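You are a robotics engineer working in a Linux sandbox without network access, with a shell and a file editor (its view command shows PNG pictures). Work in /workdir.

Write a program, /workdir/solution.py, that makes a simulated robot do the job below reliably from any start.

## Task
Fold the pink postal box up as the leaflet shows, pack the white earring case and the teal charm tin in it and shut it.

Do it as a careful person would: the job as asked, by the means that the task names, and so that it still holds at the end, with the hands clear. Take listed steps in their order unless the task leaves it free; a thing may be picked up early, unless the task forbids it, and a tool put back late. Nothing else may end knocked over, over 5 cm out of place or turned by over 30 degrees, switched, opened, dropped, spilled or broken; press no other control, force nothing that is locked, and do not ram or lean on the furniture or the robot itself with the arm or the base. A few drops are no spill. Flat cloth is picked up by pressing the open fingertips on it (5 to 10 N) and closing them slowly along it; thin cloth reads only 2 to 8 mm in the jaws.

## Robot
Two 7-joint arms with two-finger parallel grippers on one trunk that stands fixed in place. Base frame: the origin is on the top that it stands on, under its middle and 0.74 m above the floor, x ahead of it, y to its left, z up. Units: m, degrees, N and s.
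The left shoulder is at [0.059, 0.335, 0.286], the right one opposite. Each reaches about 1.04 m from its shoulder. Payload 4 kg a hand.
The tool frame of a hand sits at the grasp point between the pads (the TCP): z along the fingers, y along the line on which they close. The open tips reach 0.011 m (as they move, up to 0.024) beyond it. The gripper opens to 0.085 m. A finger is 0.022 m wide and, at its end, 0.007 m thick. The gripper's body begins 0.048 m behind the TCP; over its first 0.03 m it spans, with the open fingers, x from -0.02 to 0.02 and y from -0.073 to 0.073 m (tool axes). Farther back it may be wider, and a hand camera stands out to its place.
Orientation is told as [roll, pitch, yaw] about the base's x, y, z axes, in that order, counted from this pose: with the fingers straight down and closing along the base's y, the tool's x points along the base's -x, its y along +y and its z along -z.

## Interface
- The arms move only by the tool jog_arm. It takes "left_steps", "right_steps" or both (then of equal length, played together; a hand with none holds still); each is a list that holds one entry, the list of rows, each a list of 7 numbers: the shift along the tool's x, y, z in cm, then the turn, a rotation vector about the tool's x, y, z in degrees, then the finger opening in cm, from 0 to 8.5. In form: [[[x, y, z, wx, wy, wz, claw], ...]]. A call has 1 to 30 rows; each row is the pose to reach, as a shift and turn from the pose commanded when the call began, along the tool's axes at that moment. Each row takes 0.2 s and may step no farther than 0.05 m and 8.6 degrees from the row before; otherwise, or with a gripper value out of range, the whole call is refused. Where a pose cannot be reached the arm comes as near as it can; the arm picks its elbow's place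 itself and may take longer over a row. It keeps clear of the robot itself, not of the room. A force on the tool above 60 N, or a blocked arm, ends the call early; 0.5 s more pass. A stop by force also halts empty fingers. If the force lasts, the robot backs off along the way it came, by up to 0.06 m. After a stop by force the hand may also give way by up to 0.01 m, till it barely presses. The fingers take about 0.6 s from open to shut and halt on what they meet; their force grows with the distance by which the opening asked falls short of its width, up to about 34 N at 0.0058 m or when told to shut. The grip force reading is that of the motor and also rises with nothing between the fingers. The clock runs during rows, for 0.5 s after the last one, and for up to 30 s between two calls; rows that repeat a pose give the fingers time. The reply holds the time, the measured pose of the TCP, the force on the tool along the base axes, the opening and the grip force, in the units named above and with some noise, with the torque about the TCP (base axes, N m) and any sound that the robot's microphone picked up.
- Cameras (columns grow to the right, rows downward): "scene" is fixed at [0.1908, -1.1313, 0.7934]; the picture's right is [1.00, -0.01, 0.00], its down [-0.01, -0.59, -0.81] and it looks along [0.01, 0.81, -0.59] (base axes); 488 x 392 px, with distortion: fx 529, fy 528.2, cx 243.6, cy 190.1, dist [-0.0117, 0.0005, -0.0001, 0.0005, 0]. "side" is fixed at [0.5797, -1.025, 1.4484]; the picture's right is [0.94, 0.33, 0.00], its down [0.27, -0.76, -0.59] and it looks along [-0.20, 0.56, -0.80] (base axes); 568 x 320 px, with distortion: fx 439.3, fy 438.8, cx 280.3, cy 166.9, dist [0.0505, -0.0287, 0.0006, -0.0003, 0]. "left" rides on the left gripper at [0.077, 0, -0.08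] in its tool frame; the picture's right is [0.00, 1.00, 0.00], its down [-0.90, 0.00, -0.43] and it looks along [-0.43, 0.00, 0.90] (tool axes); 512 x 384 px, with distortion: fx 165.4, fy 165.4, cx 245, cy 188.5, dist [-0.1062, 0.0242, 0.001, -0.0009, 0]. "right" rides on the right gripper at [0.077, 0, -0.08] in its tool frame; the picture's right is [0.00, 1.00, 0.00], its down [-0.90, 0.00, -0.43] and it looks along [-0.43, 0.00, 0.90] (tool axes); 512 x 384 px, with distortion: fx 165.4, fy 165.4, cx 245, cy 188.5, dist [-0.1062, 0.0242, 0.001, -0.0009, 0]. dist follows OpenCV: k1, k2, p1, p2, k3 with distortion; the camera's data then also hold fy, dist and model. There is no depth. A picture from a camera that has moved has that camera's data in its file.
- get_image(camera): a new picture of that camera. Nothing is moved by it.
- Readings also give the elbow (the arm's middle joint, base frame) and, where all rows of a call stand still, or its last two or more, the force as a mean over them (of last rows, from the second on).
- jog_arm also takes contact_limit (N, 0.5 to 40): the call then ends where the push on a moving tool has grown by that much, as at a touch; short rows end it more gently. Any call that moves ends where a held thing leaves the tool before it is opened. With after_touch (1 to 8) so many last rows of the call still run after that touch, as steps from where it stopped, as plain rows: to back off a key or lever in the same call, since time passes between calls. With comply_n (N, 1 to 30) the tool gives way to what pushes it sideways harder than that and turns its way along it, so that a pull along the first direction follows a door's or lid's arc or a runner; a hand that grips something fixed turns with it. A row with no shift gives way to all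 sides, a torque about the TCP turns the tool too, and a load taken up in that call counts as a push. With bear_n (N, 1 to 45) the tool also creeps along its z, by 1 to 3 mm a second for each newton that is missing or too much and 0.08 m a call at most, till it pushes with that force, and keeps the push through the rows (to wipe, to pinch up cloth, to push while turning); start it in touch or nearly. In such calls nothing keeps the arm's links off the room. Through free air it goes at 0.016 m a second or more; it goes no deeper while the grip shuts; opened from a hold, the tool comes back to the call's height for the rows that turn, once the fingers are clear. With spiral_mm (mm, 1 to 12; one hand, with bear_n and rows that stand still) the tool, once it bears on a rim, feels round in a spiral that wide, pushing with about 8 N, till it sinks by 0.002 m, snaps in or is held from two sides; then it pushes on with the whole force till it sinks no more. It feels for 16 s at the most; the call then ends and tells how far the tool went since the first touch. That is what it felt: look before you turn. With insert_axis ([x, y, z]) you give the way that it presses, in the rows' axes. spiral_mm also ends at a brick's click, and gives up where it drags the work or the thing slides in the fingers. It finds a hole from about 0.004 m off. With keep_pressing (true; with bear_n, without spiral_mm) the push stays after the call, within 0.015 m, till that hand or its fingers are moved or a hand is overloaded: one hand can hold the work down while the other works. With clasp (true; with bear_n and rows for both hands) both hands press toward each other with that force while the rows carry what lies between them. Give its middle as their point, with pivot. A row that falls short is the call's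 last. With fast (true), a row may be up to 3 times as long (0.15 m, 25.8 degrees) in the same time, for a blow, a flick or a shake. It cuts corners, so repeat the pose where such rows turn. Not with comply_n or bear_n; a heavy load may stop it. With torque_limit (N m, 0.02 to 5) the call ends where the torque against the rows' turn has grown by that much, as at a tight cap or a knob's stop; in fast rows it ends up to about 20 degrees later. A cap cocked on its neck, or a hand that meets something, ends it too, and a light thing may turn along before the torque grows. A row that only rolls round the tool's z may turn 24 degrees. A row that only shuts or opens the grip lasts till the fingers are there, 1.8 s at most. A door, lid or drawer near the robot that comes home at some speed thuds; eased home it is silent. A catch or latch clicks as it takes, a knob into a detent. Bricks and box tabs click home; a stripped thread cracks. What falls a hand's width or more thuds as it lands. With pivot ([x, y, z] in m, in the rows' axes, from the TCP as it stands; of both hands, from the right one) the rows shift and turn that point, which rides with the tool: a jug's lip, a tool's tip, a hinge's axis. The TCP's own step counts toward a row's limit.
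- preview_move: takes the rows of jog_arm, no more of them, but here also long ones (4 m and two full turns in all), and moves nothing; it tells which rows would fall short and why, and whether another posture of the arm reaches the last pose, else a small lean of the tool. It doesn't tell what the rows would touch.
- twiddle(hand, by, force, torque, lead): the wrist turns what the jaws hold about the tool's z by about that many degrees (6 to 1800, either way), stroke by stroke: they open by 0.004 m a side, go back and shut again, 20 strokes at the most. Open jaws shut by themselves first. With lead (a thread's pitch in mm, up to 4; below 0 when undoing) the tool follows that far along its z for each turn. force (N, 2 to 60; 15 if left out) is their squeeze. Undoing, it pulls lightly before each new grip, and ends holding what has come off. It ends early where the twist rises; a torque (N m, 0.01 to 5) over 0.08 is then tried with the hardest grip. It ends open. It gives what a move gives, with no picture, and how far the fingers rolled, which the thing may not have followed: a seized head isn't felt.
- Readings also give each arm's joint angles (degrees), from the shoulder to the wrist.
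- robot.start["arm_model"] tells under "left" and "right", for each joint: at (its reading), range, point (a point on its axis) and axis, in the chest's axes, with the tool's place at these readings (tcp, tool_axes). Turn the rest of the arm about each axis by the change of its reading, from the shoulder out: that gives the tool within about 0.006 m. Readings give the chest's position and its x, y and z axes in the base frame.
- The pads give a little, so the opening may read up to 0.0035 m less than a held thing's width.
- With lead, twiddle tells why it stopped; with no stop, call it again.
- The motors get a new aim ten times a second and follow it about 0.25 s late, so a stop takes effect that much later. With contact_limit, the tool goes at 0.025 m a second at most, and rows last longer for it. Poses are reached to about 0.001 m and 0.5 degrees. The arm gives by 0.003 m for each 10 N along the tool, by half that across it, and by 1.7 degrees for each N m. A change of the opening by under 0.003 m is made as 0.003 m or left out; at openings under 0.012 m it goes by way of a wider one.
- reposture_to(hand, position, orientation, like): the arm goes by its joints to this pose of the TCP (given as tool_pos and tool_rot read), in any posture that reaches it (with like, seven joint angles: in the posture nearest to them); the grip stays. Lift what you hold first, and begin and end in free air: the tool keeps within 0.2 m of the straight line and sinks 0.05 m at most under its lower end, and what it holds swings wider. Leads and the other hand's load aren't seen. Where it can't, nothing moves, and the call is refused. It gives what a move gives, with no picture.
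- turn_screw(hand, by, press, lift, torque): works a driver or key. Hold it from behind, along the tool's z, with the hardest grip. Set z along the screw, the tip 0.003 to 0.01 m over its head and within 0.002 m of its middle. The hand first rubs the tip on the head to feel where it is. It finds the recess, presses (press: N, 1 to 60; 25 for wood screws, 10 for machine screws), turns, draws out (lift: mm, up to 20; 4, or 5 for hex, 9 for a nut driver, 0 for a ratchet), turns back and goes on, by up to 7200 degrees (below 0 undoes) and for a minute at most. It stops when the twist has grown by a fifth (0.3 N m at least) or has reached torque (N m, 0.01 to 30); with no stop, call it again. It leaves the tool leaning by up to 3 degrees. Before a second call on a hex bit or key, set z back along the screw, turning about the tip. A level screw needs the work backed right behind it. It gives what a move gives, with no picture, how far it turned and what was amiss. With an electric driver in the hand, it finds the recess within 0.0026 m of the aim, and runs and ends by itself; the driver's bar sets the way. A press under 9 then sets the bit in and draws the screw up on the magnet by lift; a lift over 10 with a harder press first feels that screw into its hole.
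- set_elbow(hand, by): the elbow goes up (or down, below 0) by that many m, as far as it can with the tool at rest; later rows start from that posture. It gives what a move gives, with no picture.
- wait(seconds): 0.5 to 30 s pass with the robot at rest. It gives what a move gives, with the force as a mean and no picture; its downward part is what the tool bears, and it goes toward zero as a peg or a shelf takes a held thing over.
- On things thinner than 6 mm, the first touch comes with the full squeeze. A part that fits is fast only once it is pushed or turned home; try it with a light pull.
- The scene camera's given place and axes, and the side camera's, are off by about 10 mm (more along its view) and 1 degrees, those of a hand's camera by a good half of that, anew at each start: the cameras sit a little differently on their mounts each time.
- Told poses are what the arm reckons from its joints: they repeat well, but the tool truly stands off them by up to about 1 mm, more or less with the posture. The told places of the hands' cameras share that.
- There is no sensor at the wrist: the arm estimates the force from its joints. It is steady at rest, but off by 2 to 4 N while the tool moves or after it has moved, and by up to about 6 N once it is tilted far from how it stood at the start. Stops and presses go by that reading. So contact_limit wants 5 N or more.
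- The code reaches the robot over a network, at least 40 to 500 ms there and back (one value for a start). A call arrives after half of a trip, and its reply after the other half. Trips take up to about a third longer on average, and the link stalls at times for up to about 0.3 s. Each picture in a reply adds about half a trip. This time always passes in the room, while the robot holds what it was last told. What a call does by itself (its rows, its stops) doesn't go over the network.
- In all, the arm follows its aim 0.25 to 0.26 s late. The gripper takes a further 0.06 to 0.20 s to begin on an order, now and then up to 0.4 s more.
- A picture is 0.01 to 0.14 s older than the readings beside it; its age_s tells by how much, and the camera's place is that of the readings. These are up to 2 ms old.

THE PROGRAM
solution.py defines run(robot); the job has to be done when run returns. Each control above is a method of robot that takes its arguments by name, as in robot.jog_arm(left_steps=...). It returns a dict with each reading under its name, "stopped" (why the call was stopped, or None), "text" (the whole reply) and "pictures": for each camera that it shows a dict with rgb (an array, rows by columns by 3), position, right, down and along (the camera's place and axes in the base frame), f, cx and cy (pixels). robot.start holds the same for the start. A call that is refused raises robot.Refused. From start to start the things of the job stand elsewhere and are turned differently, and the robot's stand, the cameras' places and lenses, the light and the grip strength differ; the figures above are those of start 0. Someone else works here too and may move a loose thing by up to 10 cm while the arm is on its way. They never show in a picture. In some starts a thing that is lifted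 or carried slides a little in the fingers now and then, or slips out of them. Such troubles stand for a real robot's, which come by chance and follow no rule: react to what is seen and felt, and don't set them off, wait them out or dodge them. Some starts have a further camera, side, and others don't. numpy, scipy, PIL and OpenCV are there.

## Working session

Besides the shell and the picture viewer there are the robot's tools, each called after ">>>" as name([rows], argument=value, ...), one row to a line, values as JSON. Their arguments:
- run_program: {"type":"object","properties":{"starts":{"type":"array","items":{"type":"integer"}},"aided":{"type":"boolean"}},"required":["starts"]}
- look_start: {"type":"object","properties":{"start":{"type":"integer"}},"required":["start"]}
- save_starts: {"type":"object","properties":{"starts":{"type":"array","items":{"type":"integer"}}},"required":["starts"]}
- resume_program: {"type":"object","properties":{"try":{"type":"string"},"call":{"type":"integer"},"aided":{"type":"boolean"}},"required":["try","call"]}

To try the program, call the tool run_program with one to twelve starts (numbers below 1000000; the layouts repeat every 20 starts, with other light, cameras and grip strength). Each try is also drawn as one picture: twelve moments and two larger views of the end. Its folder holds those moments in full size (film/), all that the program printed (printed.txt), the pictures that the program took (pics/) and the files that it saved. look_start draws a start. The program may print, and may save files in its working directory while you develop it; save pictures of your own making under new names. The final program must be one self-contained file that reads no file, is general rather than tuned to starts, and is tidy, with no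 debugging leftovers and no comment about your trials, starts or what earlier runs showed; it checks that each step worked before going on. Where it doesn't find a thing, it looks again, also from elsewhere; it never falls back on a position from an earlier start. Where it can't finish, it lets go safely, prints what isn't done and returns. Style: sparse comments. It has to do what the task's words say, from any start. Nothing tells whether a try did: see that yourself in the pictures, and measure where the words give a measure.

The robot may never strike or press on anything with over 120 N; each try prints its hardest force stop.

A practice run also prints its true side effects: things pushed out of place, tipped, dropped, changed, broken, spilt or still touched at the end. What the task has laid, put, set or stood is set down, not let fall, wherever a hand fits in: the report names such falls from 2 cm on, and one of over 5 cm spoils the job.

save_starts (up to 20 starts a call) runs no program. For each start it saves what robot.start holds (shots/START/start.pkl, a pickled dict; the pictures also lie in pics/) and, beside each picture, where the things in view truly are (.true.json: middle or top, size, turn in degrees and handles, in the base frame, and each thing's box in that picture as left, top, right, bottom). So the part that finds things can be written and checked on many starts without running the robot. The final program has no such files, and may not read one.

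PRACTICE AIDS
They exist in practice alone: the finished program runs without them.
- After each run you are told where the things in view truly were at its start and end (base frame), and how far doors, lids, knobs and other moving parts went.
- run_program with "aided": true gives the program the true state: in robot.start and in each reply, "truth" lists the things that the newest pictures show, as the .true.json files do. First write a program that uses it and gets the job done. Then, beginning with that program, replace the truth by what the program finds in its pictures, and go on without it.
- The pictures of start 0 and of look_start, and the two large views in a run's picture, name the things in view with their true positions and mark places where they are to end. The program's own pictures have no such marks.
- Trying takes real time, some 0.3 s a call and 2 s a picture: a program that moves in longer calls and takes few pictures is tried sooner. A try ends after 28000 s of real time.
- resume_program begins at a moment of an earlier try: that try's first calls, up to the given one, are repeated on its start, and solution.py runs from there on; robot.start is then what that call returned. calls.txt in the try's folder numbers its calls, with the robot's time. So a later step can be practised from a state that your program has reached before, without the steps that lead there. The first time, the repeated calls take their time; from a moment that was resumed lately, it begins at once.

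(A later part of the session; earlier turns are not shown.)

>>> run_program(starts=[105,126,110,112,134,115], aided=true)

```text
start 105: the program ran to its end; ended at 833 s after 443 calls; force stops 0; side effects: none; picture: runs/066_start105/film.png
truly, at the start (base frame, m): pink postal box middle [0.084, -0.147, 0.002], turned 40.0 degrees; white earring case middle [0.319, 0.067, 0.017], turned -86.0 degrees; pink postal box inside top [0.083, -0.146, 0.003], turned 40.0 degrees; teal charm tin middle [0.231, 0.06, 0.017], turned -86.0 degrees; order board middle [0.274, 0.063, 0.006], turned -86.0 degrees; pink postal box right front ear middle [0.225, -0.149, 0.002], turned to -0.0 degrees (shut 90.0, open 0.0); pink postal box right side middle [0.166, -0.078, 0.002], turned to -0.0 degrees (shut 90.0, open 0.0); pink postal box right back ear middle [0.107, -0.008, 0.002], turned to 0.0 degrees (shut 90.0, open 0.0); pink postal box front wall middle [0.143, -0.218, 0.002], turned to -0.0 degrees (shut 90.0, open 0.0); pink postal box wall top middle [0.162, -0.24, 0.002], turned to -0.0 degrees (shut 90.0, open 0.0); pink postal box inner wall middle [0.18, -0.262, 0.002], turned to -0.0 degrees (shut 90.0, open 0.0); pink postal box right lid wing middle [0.04, 0.054, 0.002], turned to 0.0 degrees (shut 90.0, open 0.0); pink postal box back wall middle [0.024, -0.076, 0.002], turned to -0.0 degrees (shut 90.0, open 0.0)
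truly, at the end (base frame, m): pink postal box middle [0.144, -0.129, 0.002], turned -110.0 degrees; white earring case middle [0.133, -0.163, 0.012], turned 160.0 degrees; teal charm tin middle [0.155, -0.099, 0.012], turned 163.0 degrees; pink postal box left back ear middle [0.222, -0.101, 0.027], turned to 89.6 degrees (shut 90.0, open 0.0); pink postal box left lid wing middle [0.173, -0.058, 0.03], turned to 88.4 degrees (shut 90.0, open 0.0); pink postal box left side middle [0.172, -0.053, 0.027], turned to 89.6 degrees (shut 90.0, open 0.0); pink postal box lid middle [0.149, -0.131, 0.049], turned to 93.5 degrees (shut 90.0, open 0.0); pink postal box back wall middle [0.207, -0.152, 0.027], turned to 89.6 degrees (shut 90.0, open 0.0); order board middle [0.274, 0.062, 0.006], turned -85.0 degrees; pink postal box wall top middle [0.084, -0.108, 0.053], turned to 82.8 degrees (shut 90.0, open 0.0); pink postal box right back ear middle [0.185, -0.201, 0.027], turned to 89.6 degrees (shut 90.0, open 0.0); pink postal box inner wall middle [0.088, -0.109, 0.028], turned to 96.4 degrees (shut 90.0, open 0.0); pink postal box lid flap middle [0.091, -0.11, 0.025], turned to 86.6 degrees (shut 90.0, open 0.0); pink postal box front wall middle [0.081, -0.107, 0.027], turned to 89.5 degrees (shut 90.0, open 0.0); pink postal box right lid wing middle [0.121, -0.203, 0.03], turned to 89.0 degrees (shut 90.0, open 0.0); pink postal box right side middle [0.116, -0.206, 0.027], turned to 89.6 degrees (shut 90.0, open 0.0)
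truly, parts that move: pink postal box right front ear turns from 90 (shut) to 0 (open) degrees: -0 at the start, -24.6 to 146.6 on the way, 89.6 at the end; pink postal box right side turns from 90 (shut) to 0 (open) degrees: -0 at the start, -0 to 145 on the way, 89.6 at the end; pink postal box right back ear turns from 90 (shut) to 0 (open) degrees: 0 at the start, -24.6 to 150.5 on the way, 89.6 at the end; pink postal box front wall turns from 90 (shut) to 0 (open) degrees: -0 at the start, -0 to 91.9 on the way, 89.5 at the end; pink postal box wall top turns from 90 (shut) to 0 (open) degrees: -0 at the start, -0 to 96.9 on the way, 82.8 at the end; pink postal box inner wall turns from 90 (shut) to 0 (open) degrees: -0 at the start, -0 to 110 on the way, 96.4 at the end; pink postal box right lid wing turns from 90 (shut) to 0 (open) degrees: 0 at the start, 0 to 151.8 on the way, 89 at the end; pink postal box back wall turns from 90 (shut) to 0 (open) degrees: -0 at the start, -0.4 to 90.5 on the way, 89.6 at the end
The box is folded, packed and shut.

start 126: the program ran to its end; ended at 906 s after 460 calls; force stops 0; side effects: none; picture: runs/066_start126/film.png
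truly, at the start (base frame, m): pink postal box middle [0.202, -0.068, 0.002], turned 114.0 degrees; white earring case middle [0.121, 0.131, 0.017], turned 126.0 degrees; pink postal box inside top [0.201, -0.069, 0.003], turned 114.0 degrees; teal charm tin middle [0.192, 0.182, 0.017], turned 126.0 degrees; pink postal box left front ear middle [0.33, -0.129, 0.002], turned to -0.0 degrees (shut 90.0, open 0.0); pink postal box inner wall middle [0.34, -0.008, 0.002], turned to -0.0 degrees (shut 90.0, open 0.0); pink postal box wall top middle [0.313, -0.019, 0.002], turned to -0.0 degrees (shut 90.0, open 0.0); pink postal box front wall middle [0.287, -0.031, 0.002], turned to -0.0 degrees (shut 90.0, open 0.0); pink postal box left side middle [0.245, -0.166, 0.002], turned to -0.0 degrees (shut 90.0, open 0.0); pink postal box right front ear middle [0.244, 0.067, 0.002], turned to -0.0 degrees (shut 90.0, open 0.0); pink postal box right side middle [0.159, 0.03, 0.002], turned to -0.0 degrees (shut 90.0, open 0.0); pink postal box left back ear middle [0.161, -0.203, 0.002], turned to 0.0 degrees (shut 90.0, open 0.0); order board middle [0.157, 0.157, 0.006], turned 126.0 degrees; pink postal box back wall middle [0.118, -0.105, 0.002], turned to -0.0 degrees (shut 90.0, open 0.0)
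truly, at the end (base frame, m): pink postal box middle [0.241, -0.1, 0.002], turned -111.0 degrees; white earring case middle [0.229, -0.133, 0.012], turned -21.0 degrees; pink postal box inside top [0.242, -0.1, 0.003], turned -111.0 degrees; teal charm tin middle [0.253, -0.071, 0.012], turned -13.0 degrees; pink postal box left lid wing middle [0.273, -0.029, 0.033], turned to 87.9 degrees (shut 90.0, open 0.0); pink postal box left side middle [0.27, -0.023, 0.027], turned to 89.6 degrees (shut 90.0, open 0.0); pink postal box lid middle [0.248, -0.102, 0.052], turned to 93.3 degrees (shut 90.0, open 0.0); pink postal box wall top middle [0.182, -0.077, 0.053], turned to 81.4 degrees (shut 90.0, open 0.0); pink postal box left front ear middle [0.201, -0.028, 0.027], turned to 89.6 degrees (shut 90.0, open 0.0); pink postal box left back ear middle [0.319, -0.073, 0.027], turned to 89.4 degrees (shut 90.0, open 0.0); pink postal box lid flap middle [0.189, -0.08, 0.03], turned to 86.5 degrees (shut 90.0, open 0.0); pink postal box inner wall middle [0.185, -0.078, 0.028], turned to 97.7 degrees (shut 90.0, open 0.0); pink postal box front wall middle [0.179, -0.075, 0.027], turned to 89.5 degrees (shut 90.0, open 0.0); pink postal box back wall middle [0.304, -0.124, 0.027], turned to 87.5 degrees (shut 90.0, open 0.0); pink postal box right front ear middle [0.163, -0.126, 0.027], turned to 89.6 degrees (shut 90.0, open 0.0); pink postal box right back ear middle [0.281, -0.172, 0.027], turned to 89.4 degrees (shut 90.0, open 0.0)
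truly, parts that move: pink postal box left front ear turns from 90 (shut) to 0 (open) degrees: -0 at the start, -26.8 to 145.1 on the way, 89.6 at the end; pink postal box inner wall turns from 90 (shut) to 0 (open) degrees: -0 at the start, -0 to 110.9 on the way, 97.7 at the end; pink postal box wall top turns from 90 (shut) to 0 (open) degrees: -0 at the start, -0 to 97.2 on the way, 81.4 at the end; pink postal box front wall turns from 90 (shut) to 0 (open) degrees: -0 at the start, -0.1 to 91.3 on the way, 89.5 at the end; pink postal box left side turns from 90 (shut) to 0 (open) degrees: -0 at the start, -0 to 145.8 on the way, 89.6 at the end; pink postal box right front ear turns from 90 (shut) to 0 (open) degrees: -0 at the start, -25.6 to 145.1 on the way, 89.6 at the end; pink postal box right side turns from 90 (shut) to 0 (open) degrees: -0 at the start, -0 to 145.4 on the way, 89.6 at the end; pink postal box left back ear turns from 90 (shut) to 0 (open) degrees: 0 at the start, -26.7 to 150.8 on the way, 89.4 at the end
The box is folded, packed and shut.

start 110: the program ran to its end; ended at 835 s after 418 calls; force stops 0; side effects: none; picture: runs/066_start110/film.png
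truly, at the start (base frame, m): pink postal box middle [0.294, -0.085, 0.002], turned 109.0 degrees; white earring case middle [0.286, 0.159, 0.017], turned 92.0 degrees; pink postal box inside top [0.292, -0.085, 0.003], turned 109.0 degrees; teal charm tin middle [0.374, 0.161, 0.017], turned 92.0 degrees; pink postal box left front ear middle [0.417, -0.155, 0.002], turned to -0.0 degrees (shut 90.0, open 0.0); pink postal box left side middle [0.329, -0.186, 0.002], turned to -0.0 degrees (shut 90.0, open 0.0); pink postal box front wall middle [0.381, -0.054, 0.002], turned to -0.0 degrees (shut 90.0, open 0.0); pink postal box wall top middle [0.409, -0.045, 0.002], turned to -0.0 degrees (shut 90.0, open 0.0); pink postal box inner wall middle [0.435, -0.036, 0.002], turned to -0.0 degrees (shut 90.0, open 0.0); pink postal box left back ear middle [0.242, -0.216, 0.002], turned to 0.0 degrees (shut 90.0, open 0.0); order board middle [0.331, 0.16, 0.006], turned 92.0 degrees; pink postal box right front ear middle [0.346, 0.047, 0.002], turned to -0.0 degrees (shut 90.0, open 0.0); pink postal box back wall middle [0.207, -0.115, 0.002], turned to -0.0 degrees (shut 90.0, open 0.0); pink postal box right side middle [0.259, 0.017, 0.002], turned to -0.0 degrees (shut 90.0, open 0.0); pink postal box left lid wing middle [0.153, -0.235, 0.002], turned to 0.0 degrees (shut 90.0, open 0.0); pink postal box right back ear middle [0.172, -0.014, 0.002], turned to 0.0 degrees (shut 90.0, open 0.0)
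truly, at the end (base frame, m): pink postal box middle [0.245, -0.101, 0.002], turned -110.0 degrees; white earring case middle [0.234, -0.131, 0.012], turned -20.0 degrees; pink postal box inside top [0.246, -0.102, 0.003], turned -110.0 degrees; teal charm tin middle [0.256, -0.071, 0.012], turned -23.0 degrees; pink postal box left lid wing middle [0.275, -0.03, 0.032], turned to 90.1 degrees (shut 90.0, open 0.0); pink postal box left side middle [0.273, -0.024, 0.027], turned to 89.6 degrees (shut 90.0, open 0.0); pink postal box lid middle [0.251, -0.103, 0.051], turned to 93.6 degrees (shut 90.0, open 0.0); pink postal box wall top middle [0.185, -0.079, 0.053], turned to 81.6 degrees (shut 90.0, open 0.0); pink postal box left front ear middle [0.203, -0.03, 0.027], turned to 89.6 degrees (shut 90.0, open 0.0); pink postal box left back ear middle [0.323, -0.073, 0.027], turned to 89.4 degrees (shut 90.0, open 0.0); pink postal box lid flap middle [0.193, -0.082, 0.029], turned to 86.1 degrees (shut 90.0, open 0.0); pink postal box inner wall middle [0.189, -0.081, 0.028], turned to 97.5 degrees (shut 90.0, open 0.0); pink postal box front wall middle [0.182, -0.078, 0.027], turned to 89.5 degrees (shut 90.0, open 0.0); pink postal box back wall middle [0.308, -0.124, 0.027], turned to 87.6 degrees (shut 90.0, open 0.0); order board middle [0.331, 0.157, 0.006], turned 91.0 degrees; pink postal box right front ear middle [0.167, -0.129, 0.027], turned to 89.6 degrees (shut 90.0, open 0.0)
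truly, parts that move: pink postal box left front ear turns from 90 (shut) to 0 (open) degrees: -0 at the start, -27.4 to 146.4 on the way, 89.6 at the end; pink postal box left side turns from 90 (shut) to 0 (open) degrees: -0 at the start, -0 to 146 on the way, 89.6 at the end; pink postal box front wall turns from 90 (shut) to 0 (open) degrees: -0 at the start, -0 to 91.3 on the way, 89.5 at the end; pink postal box wall top turns from 90 (shut) to 0 (open) degrees: -0 at the start, -0 to 97.3 on the way, 81.6 at the end; pink postal box inner wall turns from 90 (shut) to 0 (open) degrees: -0 at the start, -0 to 111.1 on the way, 97.5 at the end; pink postal box left back ear turns from 90 (shut) to 0 (open) degrees: 0 at the start, -27.3 to 151.9 on the way, 89.4 at the end; pink postal box right front ear turns from 90 (shut) to 0 (open) degrees: -0 at the start, -26.2 to 144.9 on the way, 89.6 at the end; pink postal box back wall turns from 90 (shut) to 0 (open) degrees: -0 at the start, -0.2 to 90.5 on the way, 87.6 at the end
The box is folded, packed and shut.

start 112: the program ran to its end; ended at 881 s after 433 calls; force stops 0; side effects: none; picture: runs/066_start112/film.png
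truly, at the start (base frame, m): pink postal box middle [0.213, 0.051, 0.002], turned 87.0 degrees; white earring case middle [0.225, 0.277, 0.017], turned 68.0 degrees; pink postal box inside top [0.211, 0.051, 0.003], turned 87.0 degrees; teal charm tin middle [0.306, 0.243, 0.017], turned 68.0 degrees; pink postal box inner wall middle [0.362, 0.044, 0.002], turned to -0.0 degrees (shut 90.0, open 0.0); pink postal box wall top middle [0.334, 0.046, 0.002], turned to -0.0 degrees (shut 90.0, open 0.0); pink postal box front wall middle [0.305, 0.047, 0.002], turned to -0.0 degrees (shut 90.0, open 0.0); pink postal box right front ear middle [0.31, 0.154, 0.002], turned to -0.0 degrees (shut 90.0, open 0.0); pink postal box left front ear middle [0.3, -0.06, 0.002], turned to -0.0 degrees (shut 90.0, open 0.0); pink postal box right side middle [0.218, 0.158, 0.002], turned to -0.0 degrees (shut 90.0, open 0.0); pink postal box left side middle [0.208, -0.056, 0.002], turned to -0.0 degrees (shut 90.0, open 0.0); order board middle [0.267, 0.26, 0.006], turned 68.0 degrees; pink postal box back wall middle [0.121, 0.055, 0.002], turned to -0.0 degrees (shut 90.0, open 0.0); pink postal box right back ear middle [0.126, 0.162, 0.002], turned to 0.0 degrees (shut 90.0, open 0.0); pink postal box left back ear middle [0.116, -0.052, 0.002], turned to 0.0 degrees (shut 90.0, open 0.0); pink postal box lid middle [0.034, 0.059, 0.002], turned to -0.0 degrees (shut 90.0, open 0.0)
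truly, at the end (base frame, m): pink postal box middle [0.246, -0.102, 0.002], turned -113.0 degrees; white earring case middle [0.234, -0.135, 0.012], turned 157.0 degrees; pink postal box inside top [0.248, -0.103, 0.003], turned -113.0 degrees; teal charm tin middle [0.259, -0.073, 0.012], turned 154.0 degrees; pink postal box left lid wing middle [0.28, -0.032, 0.03], turned to 88.0 degrees (shut 90.0, open 0.0); pink postal box left side middle [0.279, -0.028, 0.027], turned to 89.7 degrees (shut 90.0, open 0.0); pink postal box lid middle [0.251, -0.105, 0.049], turned to 93.2 degrees (shut 90.0, open 0.0); pink postal box wall top middle [0.188, -0.077, 0.053], turned to 81.2 degrees (shut 90.0, open 0.0); pink postal box left front ear middle [0.209, -0.029, 0.027], turned to 89.6 degrees (shut 90.0, open 0.0); pink postal box left back ear middle [0.325, -0.079, 0.027], turned to 89.6 degrees (shut 90.0, open 0.0); order board middle [0.269, 0.259, 0.006], turned 68.0 degrees; pink postal box inner wall middle [0.191, -0.079, 0.028], turned to 97.9 degrees (shut 90.0, open 0.0); pink postal box lid flap middle [0.195, -0.08, 0.025], turned to 86.9 degrees (shut 90.0, open 0.0); pink postal box front wall middle [0.185, -0.076, 0.027], turned to 89.5 degrees (shut 90.0, open 0.0); pink postal box back wall middle [0.307, -0.129, 0.027], turned to 89.8 degrees (shut 90.0, open 0.0); pink postal box right front ear middle [0.167, -0.125, 0.027], turned to 89.6 degrees (shut 90.0, open 0.0)
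truly, parts that move: pink postal box inner wall turns from 90 (shut) to 0 (open) degrees: -0 at the start, -0 to 109.1 on the way, 97.9 at the end; pink postal box wall top turns from 90 (shut) to 0 (open) degrees: -0 at the start, -0 to 97.2 on the way, 81.2 at the end; pink postal box front wall turns from 90 (shut) to 0 (open) degrees: -0 at the start, -0 to 91 on the way, 89.5 at the end; pink postal box right front ear turns from 90 (shut) to 0 (open) degrees: -0 at the start, -24.6 to 146.4 on the way, 89.6 at the end; pink postal box left front ear turns from 90 (shut) to 0 (open) degrees: -0 at the start, -27.9 to 146 on the way, 89.6 at the end; pink postal box right side turns from 90 (shut) to 0 (open) degrees: -0 at the start, -0 to 145 on the way, 89.6 at the end; pink postal box left side turns from 90 (shut) to 0 (open) degrees: -0 at the start, -0 to 146.7 on the way, 89.7 at the end; pink postal box back wall turns from 90 (shut) to 0 (open) degrees: -0 at the start, -0.5 to 90.5 on the way, 89.8 at the end
The box is folded, packed and shut.

start 134: the program ran to its end; ended at 898 s after 431 calls; force stops 0; side effects: none; picture: runs/066_start134/film.png
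truly, at the start (base frame, m): pink postal box middle [0.243, -0.137, 0.002], turned 110.0 degrees; white earring case middle [0.26, 0.081, 0.017], turned -176.0 degrees; pink postal box inside top [0.242, -0.138, 0.003], turned 110.0 degrees; teal charm tin middle [0.254, 0.169, 0.017], turned -176.0 degrees; pink postal box left front ear middle [0.366, -0.207, 0.002], turned to -0.0 degrees (shut 90.0, open 0.0); pink postal box inner wall middle [0.384, -0.087, 0.002], turned to -0.0 degrees (shut 90.0, open 0.0); pink postal box wall top middle [0.357, -0.096, 0.002], turned to -0.0 degrees (shut 90.0, open 0.0); pink postal box front wall middle [0.33, -0.106, 0.002], turned to -0.0 degrees (shut 90.0, open 0.0); pink postal box left side middle [0.279, -0.238, 0.002], turned to -0.0 degrees (shut 90.0, open 0.0); order board middle [0.257, 0.126, 0.006], turned -176.0 degrees; pink postal box right front ear middle [0.294, -0.005, 0.002], turned to -0.0 degrees (shut 90.0, open 0.0); pink postal box left back ear middle [0.193, -0.269, 0.002], turned to 0.0 degrees (shut 90.0, open 0.0); pink postal box right side middle [0.207, -0.037, 0.002], turned to -0.0 degrees (shut 90.0, open 0.0); pink postal box back wall middle [0.156, -0.169, 0.002], turned to -0.0 degrees (shut 90.0, open 0.0)
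truly, at the end (base frame, m): pink postal box middle [0.246, -0.102, 0.002], turned -115.0 degrees; white earring case middle [0.233, -0.133, 0.012], turned -24.0 degrees; pink postal box inside top [0.248, -0.102, 0.003], turned -115.0 degrees; teal charm tin middle [0.26, -0.072, 0.012], turned -19.0 degrees; pink postal box left lid wing middle [0.282, -0.033, 0.03], turned to 89.5 degrees (shut 90.0, open 0.0); pink postal box left side middle [0.281, -0.027, 0.027], turned to 89.6 degrees (shut 90.0, open 0.0); pink postal box lid middle [0.251, -0.104, 0.049], turned to 93.1 degrees (shut 90.0, open 0.0); pink postal box wall top middle [0.189, -0.075, 0.053], turned to 82.7 degrees (shut 90.0, open 0.0); pink postal box left front ear middle [0.211, -0.027, 0.027], turned to 89.6 degrees (shut 90.0, open 0.0); pink postal box left back ear middle [0.326, -0.08, 0.027], turned to 89.6 degrees (shut 90.0, open 0.0); pink postal box inner wall middle [0.192, -0.076, 0.028], turned to 96.4 degrees (shut 90.0, open 0.0); pink postal box lid flap middle [0.195, -0.078, 0.025], turned to 87.1 degrees (shut 90.0, open 0.0); pink postal box front wall middle [0.186, -0.073, 0.027], turned to 89.5 degrees (shut 90.0, open 0.0); pink postal box back wall middle [0.307, -0.129, 0.027], turned to 90.0 degrees (shut 90.0, open 0.0); order board middle [0.259, 0.125, 0.006], turned -176.0 degrees; pink postal box right front ear middle [0.167, -0.122, 0.027], turned to 89.6 degrees (shut 90.0, open 0.0)
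truly, parts that move: pink postal box left front ear turns from 90 (shut) to 0 (open) degrees: -0 at the start, -25.6 to 145 on the way, 89.6 at the end; pink postal box inner wall turns from 90 (shut) to 0 (open) degrees: -0 at the start, -0 to 108.8 on the way, 96.4 at the end; pink postal box wall top turns from 90 (shut) to 0 (open) degrees: -0 at the start, -0 to 97.3 on the way, 82.7 at the end; pink postal box front wall turns from 90 (shut) to 0 (open) degrees: -0 at the start, -0 to 91.2 on the way, 89.5 at the end; pink postal box left side turns from 90 (shut) to 0 (open) degrees: -0 at the start, -0 to 145.4 on the way, 89.6 at the end; pink postal box right front ear turns from 90 (shut) to 0 (open) degrees: -0 at the start, -27.1 to 144.4 on the way, 89.6 at the end; pink postal box left back ear turns from 90 (shut) to 0 (open) degrees: 0 at the start, -25.6 to 151.2 on the way, 89.6 at the end; pink postal box right side turns from 90 (shut) to 0 (open) degrees: -0 at the start, -0 to 145.9 on the way, 89.6 at the end
The box is folded, packed and shut.

start 115: the program ran to its end; ended at 817 s after 440 calls; force stops 0; side effects: none; picture: runs/066_start115/film.png
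truly, at the start (base frame, m): pink postal box middle [0.133, -0.197, 0.002], turned 50.0 degrees; white earring case middle [0.237, 0.024, 0.017], turned 37.0 degrees; pink postal box inside top [0.131, -0.196, 0.003], turned 50.0 degrees; teal charm tin middle [0.29, -0.046, 0.017], turned 37.0 degrees; pink postal box right front ear middle [0.273, -0.176, 0.002], turned to -0.0 degrees (shut 90.0, open 0.0); order board middle [0.264, -0.012, 0.006], turned 37.0 degrees
truly, at the end (base frame, m): pink postal box middle [0.128, -0.202, 0.002], turned -113.0 degrees; white earring case middle [0.114, -0.233, 0.012], turned -23.0 degrees; teal charm tin middle [0.139, -0.172, 0.012], turned -20.0 degrees; pink postal box left back ear middle [0.207, -0.177, 0.027], turned to 89.6 degrees (shut 90.0, open 0.0); pink postal box left lid wing middle [0.161, -0.132, 0.03], turned to 90.1 degrees (shut 90.0, open 0.0); pink postal box left side middle [0.16, -0.126, 0.027], turned to 89.6 degrees (shut 90.0, open 0.0); order board middle [0.261, -0.013, 0.006], turned 37.0 degrees; pink postal box back wall middle [0.19, -0.228, 0.027], turned to 89.8 degrees (shut 90.0, open 0.0); pink postal box lid middle [0.133, -0.204, 0.049], turned to 93.3 degrees (shut 90.0, open 0.0); pink postal box left front ear middle [0.09, -0.129, 0.027], turned to 89.6 degrees (shut 90.0, open 0.0); pink postal box wall top middle [0.07, -0.177, 0.053], turned to 82.5 degrees (shut 90.0, open 0.0); pink postal box inner wall middle [0.073, -0.178, 0.028], turned to 96.7 degrees (shut 90.0, open 0.0); pink postal box lid flap middle [0.076, -0.18, 0.025], turned to 86.9 degrees (shut 90.0, open 0.0); pink postal box front wall middle [0.067, -0.176, 0.027], turned to 89.5 degrees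 (shut 90.0, open 0.0); pink postal box right lid wing middle [0.101, -0.274, 0.03], turned to 88.0 degrees (shut 90.0, open 0.0); pink postal box right side middle [0.096, -0.277, 0.027], turned to 89.6 degrees (shut 90.0, open 0.0)
truly, parts that move: pink postal box right front ear turns from 90 (shut) to 0 (open) degrees: -0 at the start, -25.1 to 147.2 on the way, 89.6 at the end; pink postal box inner wall turns from 90 (shut) to 0 (open) degrees: -0 at the start, -0 to 110.1 on the way, 96.7 at the end; pink postal box wall top turns from 90 (shut) to 0 (open) degrees: -0 at the start, -0 to 97.3 on the way, 82.5 at the end; pink postal box front wall turns from 90 (shut) to 0 (open) degrees: -0 at the start, -0 to 91.1 on the way, 89.5 at the end; pink postal box left front ear turns from 90 (shut) to 0 (open) degrees: -0 at the start, -27 to 146.1 on the way, 89.6 at the end; pink postal box right side turns from 90 (shut) to 0 (open) degrees: -0 at the start, -0.1 to 145.2 on the way, 89.6 at the end; pink postal box right back ear turns from 90 (shut) to 0 (open) degrees: 0 at the start, -25.1 to 153 on the way, 89.6 at the end; pink postal box back wall turns from 90 (shut) to 0 (open) degrees: -0 at the start, -0.3 to 90.5 on the way, 89.8 at the end
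The box is folded, packed and shut.
```

```bash
cd /workdir && python3 sm.py 6
```

```text
== runs/066_start110 mean err [-0.1 -0.1 -0.2]
<1 lay_out+1 ELBOW 380> <2 lay_out+1 ELBOW 380> 27(294,-84,109) . . . 59(294,-10,95) 70(299,-2,91) 92(299,-2,91) + + + + + CLICK 197(301,-3,91) 213(197,-1,270) + + + + + + + + + . . . . + . + . . + . . 398 w-:80/90 . . 418 w-:81/90 < PRINT The box is folded, packed and shut.>
== runs/066_start115 mean err [-0.4 -0.7 -0. ]
26(133,-199,50) . . . 57(229,-126,61) 67(252,-101,63) 77(294,-19,82) 88(299,-3,87) 110(298,-2,87) + + + + + CLICK 210(299,-3,87) 227(196,0,270) + + + + + + 332(-3.5, -0.0, -0.2)(247,-99,257) 336(-3.6, -0.1, -0.4)(247,-99,257) + . . . . 363(-3.5, -0.0, -0.0)(246,-99,257) . + . . 385(-3.8, -0.4, 0.1)(242,-98,257) . . 407 w-:81/90 . 425 flap:42/87 w-:84/90 . 440 w-:80/90 < PRINT The box is folded, packed and shut.>
== runs/066_start105 mean err [ 0.5 -0.   0.2]
25(85,-147,40) . . . 57(209,-113,52) 67(247,-97,54) 79(295,-16,80) 89(299,-3,86) 111(299,-3,86) + 141a0.74 s-:86/86 + + + CLICK 212(301,-4,86) 228(197,-0,270) + + + + + + + + + . . . . + . + . . + . . + . 426 back:101/90 lid:78/94 flap:51/87 . 443 lid:79/94 < PRINT The box is folded, packed and shut.>
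== runs/066_start112 mean err [0.7 0.3 0.1]
30(214,51,87) . . . 65(234,-35,82) 75(252,-35,82) 86(294,-4,88) 108(294,-4,88) + + + + + CLICK 211(296,-6,88) 227(198,-1,270) + + + + + + + + + . . . . + . + . . + . . + . . + < PRINT The box is folded, packed and shut.>
== runs/066_start126 mean err [-0.6 -0.4  0.4]
26(203,-68,114) 31tray? 36tray? 41tray(3.9, -4.2, 0.4) . . 68(244,-69,114) 81(288,-3,95) 92(294,-1,93) 114(292,-0,93) + + + + + 215(4.5, -0.1, 0.2) front:100/90 top:100/70 inner:91/109 CLICK 239(294,-3,93) 255(196,-3,271) + + + + + + 361(-3.1, -0.7, 0.4)(246,-99,257) 365(-3.1, -0.6, 0.4)(246,-99,257) + . . . . 392(-3.4, -0.8, 0.4)(245,-99,257) . + . . + . . + . . + < PRINT The box is folded, packed and shut.>
== runs/066_start134 mean err [ 0.2 -0.2 -0.3]
30(243,-138,110) . . . 62(257,-102,112) 74(288,-10,95) 86(297,-1,91) 108(297,-1,92) + + + + + CLICK 210(299,-3,91) 226(197,-2,270) + + + + + + + + + . . . . + . + . . + . . 410 w-:81/90 . . + < PRINT The box is folded, packed and shut.>
```

```bash
cd /workdir && cp -r dev keep/dev_066 2>/dev/null; ls keep; cat mk.sh; wc -l dev/*.py; cat dev/a_rig.py
```

```text
dev_063
dev_064
dev_066
# sh mk.sh [e|final]
case "$1" in
 final) cat dev/a_rig.py dev/b_eyes.py dev/c_job.py > solution.py;;
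 e) cat dev/a_rig.py dev/b_eyes.py dev/c_job.py dev/dbg.py dev/e.py > solution.py;;
 *) cat dev/a_rig.py dev/b_eyes.py dev/c_job.py dev/dbg.py > solution.py;;
esac
  293 dev/a_rig.py
  329 dev/b_eyes.py
  528 dev/c_job.py
  217 dev/c_job_old.py
  134 dev/dbg.py
   18 dev/e.py
   57 dev/e19.py
   60 dev/e23.py
   27 dev/e24.py
   10 dev/e27.py
   16 dev/e36.py
   12 dev/head.py
   86 dev/lib0.py
 1787 total
"""Folds the postal box, packs the case and the tin, and shuts it. Lengths in mm, angles in degrees."""
import re
from collections import namedtuple
from contextlib import suppress
from functools import partial

import cv2
import numpy as np
from scipy.spatial.transform import Rotation

X, Y, Z = np.eye(3)
DOWN = np.diag([-1.0, 1.0, -1.0])
HANDS = ("left", "right")
OTHER = {"left": "right", "right": "left"}
SIDE = {"left": 1, "right": -1}
UPPER_ARM, FOREARM, WRIST_TO_TCP = 421.0, 314.0, 310.0

Pose = namedtuple("Pose", "p R w")


class Failed(Exception):
    """A step could not be done."""


class Stopped(Exception):
    """A move did not go as planned; its step may be tried again."""


def sin(a):
    return np.sin(np.radians(a))


def cos(a):
    return np.cos(np.radians(a))


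def heading(v):
    return np.degrees(np.arctan2(v[1], v[0]))


def wrap(a, period=360.0):
    return (a + period / 2) % period - period / 2


def norm(v):
    return float(np.linalg.norm(v))


def unit(v):
    return np.asarray(v, float) / max(norm(v), 1e-9)


def rot(axis, angle):
    return Rotation.from_rotvec(unit(axis) * np.radians(angle)).as_matrix()


def turn_between(A, B):
    return Rotation.from_matrix(A.T @ B).as_rotvec(degrees=True)


def angle_about(axis, a, b):
    return heading([a @ b, np.cross(a, b) @ axis])


def tip_reach(w):
    return np.sqrt(57.5 ** 2 - (w / 2 - 5.6) ** 2) - 33.0


def tip_of(pose):
    return pose.p + pose.R[:, 2] * tip_reach(pose.w)


def shifted(pose, by):
    return pose._replace(p=pose.p + by)


def clearance(pose, points):
    """Least distance from the points to the fingers, the gripper's body and the wrist."""
    q = (points - pose.p) @ pose.R
    q[:, 1] = abs(q[:, 1])
    blocks = (((-11, pose.w / 2, -36), (11, pose.w / 2 + 13, tip_reach(pose.w))),
              ((-21, 0, -110), (21, 73, -36)), ((-60, 0, -300), (105, 45, -76)))
    return min(np.linalg.norm(q - np.clip(q, *block), axis=1).min() for block in blocks)


class Place(namedtuple("Place", "x y yaw")):
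    """A frame that lies on the table."""

    @property
    def R(self):
        return rot(Z, self.yaw)

    @property
    def origin(self):
        return np.array([self.x, self.y, 0.0])

    def world(self, points):
        return np.asarray(points, float) @ self.R.T + self.origin

    def local(self, points):
        return (np.asarray(points, float) - self.origin) @ self.R

    def at(self, x, y):
        return Place(*self.world([x, y, 0])[:2], self.yaw)

    def near(self, other, distance, angle=180, period=360):
        return norm(self.origin - other.origin) <= distance and abs(wrap(self.yaw - other.yaw, period)) <= angle

    def hand(self, tip, camera, lean=(0, 0), w=0.0, finger=None):
        """Pose with the fingertips at `tip`, or the pad's edge of the finger that lies toward `finger`."""
        R = rot([-lean[1], lean[0], 0], np.hypot(*lean)) @ rot(Z, camera - 180) @ DOWN
        p = np.asarray(tip, float) - R[:, 2] * tip_reach(w)
        if finger is not None:
            p = p - R[:, 1] * np.sign(R[:, 1] @ finger) * w / 2
        return Pose(self.world(p), self.R @ R, w)


BASE = Place(0.0, 0.0, 0.0)


class Arms:
    def __init__(self, robot):
        self.robot = robot
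        self.state = robot.start
        chest = np.array(self.state["chest position"])
        self.shoulder = {h: 1000 * (chest + [0.06, 0.33 * SIDE[h], 0]) for h in HANDS}
        self.aim = {h: self.pose(h) for h in HANDS}
        self.clicks = 0

    def call(self, control, **arguments):
        try:
            self.state = getattr(self.robot, control)(**arguments)
        except self.robot.Refused as refusal:
            raise Stopped(refusal) from refusal
        self.clicks += "".join(re.findall("heard: .*", self.state["text"])).count("click")

    def pose(self, h):
        R = Rotation.from_euler("xyz", self.state[h + "_tool_rot"], degrees=True).as_matrix() @ DOWN
        return Pose(1000 * np.array(self.state[h + "_tool_pos"]), R, self.opening(h))

    def opening(self, h):
        return float(np.clip(1000 * self.state[h + "_gripper_width"], 0, 85))

    def sync(self, h):
        self.aim[h] = self.pose(h)._replace(w=self.aim[h].w)

    def posture(self, h, pose):
        """Wrist distance, elbow, wrist bend and wrist roll of the elbow-up posture."""
        z = pose.R[:, 2]
        wrist = pose.p - WRIST_TO_TCP * z - self.shoulder[h]
        d, u = norm(wrist), unit(wrist)
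        along = np.clip((UPPER_ARM ** 2 - FOREARM ** 2 + d * d) / (2 * d), -UPPER_ARM, UPPER_ARM)
        elbow = u * along + unit(Z - u * u[2]) * np.sqrt(UPPER_ARM ** 2 - along ** 2)
        forearm = unit(wrist - elbow)
        bend = np.degrees(np.arccos(np.clip(forearm @ z, -1, 1)))
        across = rot(np.cross(z, forearm), bend) @ pose.R[:, 1]
        roll = SIDE[h] * angle_about(forearm, np.cross(u, Z), across)
        return d, elbow + self.shoulder[h], bend, roll

    def reaches(self, h, pose):
        d, elbow, bend, roll = self.posture(h, pose)
        elbow_ahead = (elbow - self.shoulder[h])[:2] @ unit((pose.p - self.shoulder[h])[:2])
        return 252 < d < 715 and elbow_ahead > 90 and 8 < bend < 112 and abs(roll) < 160

    def leaned(self, h, pose):
        """The pose, leaned forward about the fingertips as little as makes it easy to reach."""
        tip = tip_of(pose)
        poses = (Pose(tip + rot(Y, lean) @ (pose.p - tip), rot(Y, lean) @ pose.R, pose.w) for lean in range(0, 36, 3))
        return next((other for other in poses if self.reaches(h, other)), pose)

    def move(self, ways, step=40.0, turn=8.0, carrying=False, **options):
        """Plays the hands' waypoints together."""
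        ways = {h: way if isinstance(way, list) else [way] for h, way in ways.items()}
        rows = {h: [] for h in ways}
        last = {h: self.aim[h] for h in ways}
        for k in range(max(map(len, ways.values()))):
            goal = {h: way[min(k, len(way) - 1)] for h, way in ways.items()}
            spin = {h: turn_between(last[h].R, goal[h].R) for h in ways}
            n = 1 + int(max(max(norm(goal[h].p - last[h].p) / step, norm(spin[h]) / turn) for h in ways))
            for h in ways:
                for f in np.arange(1, n + 1) / n:
                    rows[h].append(Pose(last[h].p + f * (goal[h].p - last[h].p),
                                        last[h].R @ rot(spin[h], f * norm(spin[h])), goal[h].w))
            last = goal
        done, total = 0, len(next(iter(rows.values())))
        while done < total:
            steps, last = {}, dict(self.aim)
            for h in rows:
                p, R, _ = self.aim[h]
                part = rows[h][done:done + 30]
                steps[h + "_steps"] = [[np.r_[R.T @ (r.p - p) / 10, turn_between(R, r.R), r.w / 10].tolist()
                                        for r in part]]
                last[h] = part[-1]
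            self.call("jog_arm", **steps, **options)
            self.aim = dict(last)
            stop = self.state["stopped"]
            short = [h for h in HANDS if stop or h + " hand out" in self.state["text"]]
            for h in short:
                self.sync(h)
            if stop and "left the tool" in stop and not carrying:
                # Card that gives way between the fingers reads as a lost grip.
                rows = {h: rows.get(h, [last[h]] * total) for h in HANDS}
                row = re.search(r"row (\d+)", stop)
                done += int(row[1]) - 1 if row else 0
            elif stop:
                raise Stopped(stop)
            else:
                done += 30

    def swing(self, h, goal):
        """Free-air waypoints to `goal` that roll the way round which the wrist allows."""
        start = self.aim[h]
        axis = np.cross(start.R[:, 2], goal.R[:, 2])
        tilt = heading([start.R[:, 2] @ goal.R[:, 2], norm(axis)])
        twist = angle_about(goal.R[:, 2], rot(axis, tilt) @ start.R[:, 0], goal.R[:, 0])

        def way(twist):
            n = 1 + int(max(np.hypot(tilt, twist) / 15, norm(goal.p - start.p) / 47))
            return [Pose(start.p + f * (goal.p - start.p), rot(axis, f * tilt) @ start.R @ rot(Z, f * twist), goal.w)
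                    for f in np.arange(1, n + 1) / n]

        roll = self.state[h + "_joint angles"][6]
        for pose in way(twist):
            roll += wrap(self.posture(h, pose)[3] - roll)
        return way(twist - SIDE[h] * 360 * round(roll / 360))

    def fly(self, goals):
        """Moves through free air, keeping the elbows up."""
        for _ in range(9):
            for h in goals:
                self.sync(h)
            ways = {h: self.swing(h, goal) for h, goal in goals.items()
                    if norm(goal.p - self.aim[h].p) > 2 or norm(turn_between(goal.R, self.aim[h].R)) > 1
                    or goal.w != self.aim[h].w}
            self.straighten(goals)
            if not ways:
                return
            longest = max(map(len, ways.values()))
            for h, way in ways.items():
                if SIDE[h] * (goals[h].p - self.aim[h].p)[1] < 0:
                    # A hand that moves inward lets the other get away first.
                    way[:0] = [self.aim[h]] * (longest - len(way))
            self.move({h: way[:7] for h, way in ways.items()}, step=48)
        raise Stopped("a hand could not get to its place")

    def straighten(self, hands):
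        """Raises an elbow that has swung far from its top, or out past its shoulder."""
        for h in hands:
            elbow = 1000 * np.array(self.state[h + "_elbow"])
            outside = abs(elbow[1]) > abs(self.shoulder[h][1])
            if norm(elbow - self.posture(h, self.pose(h))[1]) > (50 if outside else 65):
                self.call("set_elbow", hand=h, by=0.3)

    def unwind(self):
        """Brings an arm that is flipped at the shoulder or the wrist into the plain posture."""
        for h in HANDS:
            joints = self.state[h + "_joint angles"]
            if min(joints[1] + 8, joints[3], joints[5]) < 0 or max(abs(joints[2]), abs(joints[4])) > 90:
                self.call("reposture_to", hand=h, position=list(self.state[h + "_tool_pos"]),
                          orientation=list(self.state[h + "_tool_rot"]), like=[0, 30, 0, 110, 0, 40, 0])
                self.sync(h)

    def rise(self, hands, height, spread=False):
        """Lifts the fingertips straight up; with `spread` the hands also make room for turning."""
        goals = {h: shifted(self.aim[h], Z * max(0.0, height - tip_of(self.aim[h])[2])) for h in hands}
        if spread:
            self.straighten(hands)
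            apart = 45 * (norm(self.aim["left"].p - self.aim["right"].p) < 200)
            goals = {h: self.leaned(h, shifted(pose, Y * SIDE[h] * apart)) for h, pose in goals.items()}
        self.move(goals, step=30, turn=4)
        for h in hands:
            self.sync(h)

    def wait(self, seconds):
        self.call("wait", seconds=seconds)

    def check_grip(self, h, width, name):
        if abs(self.opening(h) - width) > 3.5:
            raise Stopped(f"the {name} is not between the fingers")

    def let_go(self):
        """Sets down what a hand carries, releases what it grips and lifts both hands."""
        for h in HANDS:
            self.sync(h)
            width = self.opening(h)
            if width > self.aim[h].w + 3:
                with suppress(Stopped):
                    if width > 40:
                        self.move({h: shifted(self.aim[h], Z * (7 - tip_of(self.aim[h])[2]))}, contact_limit=8)
                with suppress(Stopped):
                    self.move({h: [self.aim[h]._replace(w=min(width + 14, 85))] * 3})
        with suppress(Stopped):
            self.rise(HANDS, 110)
```

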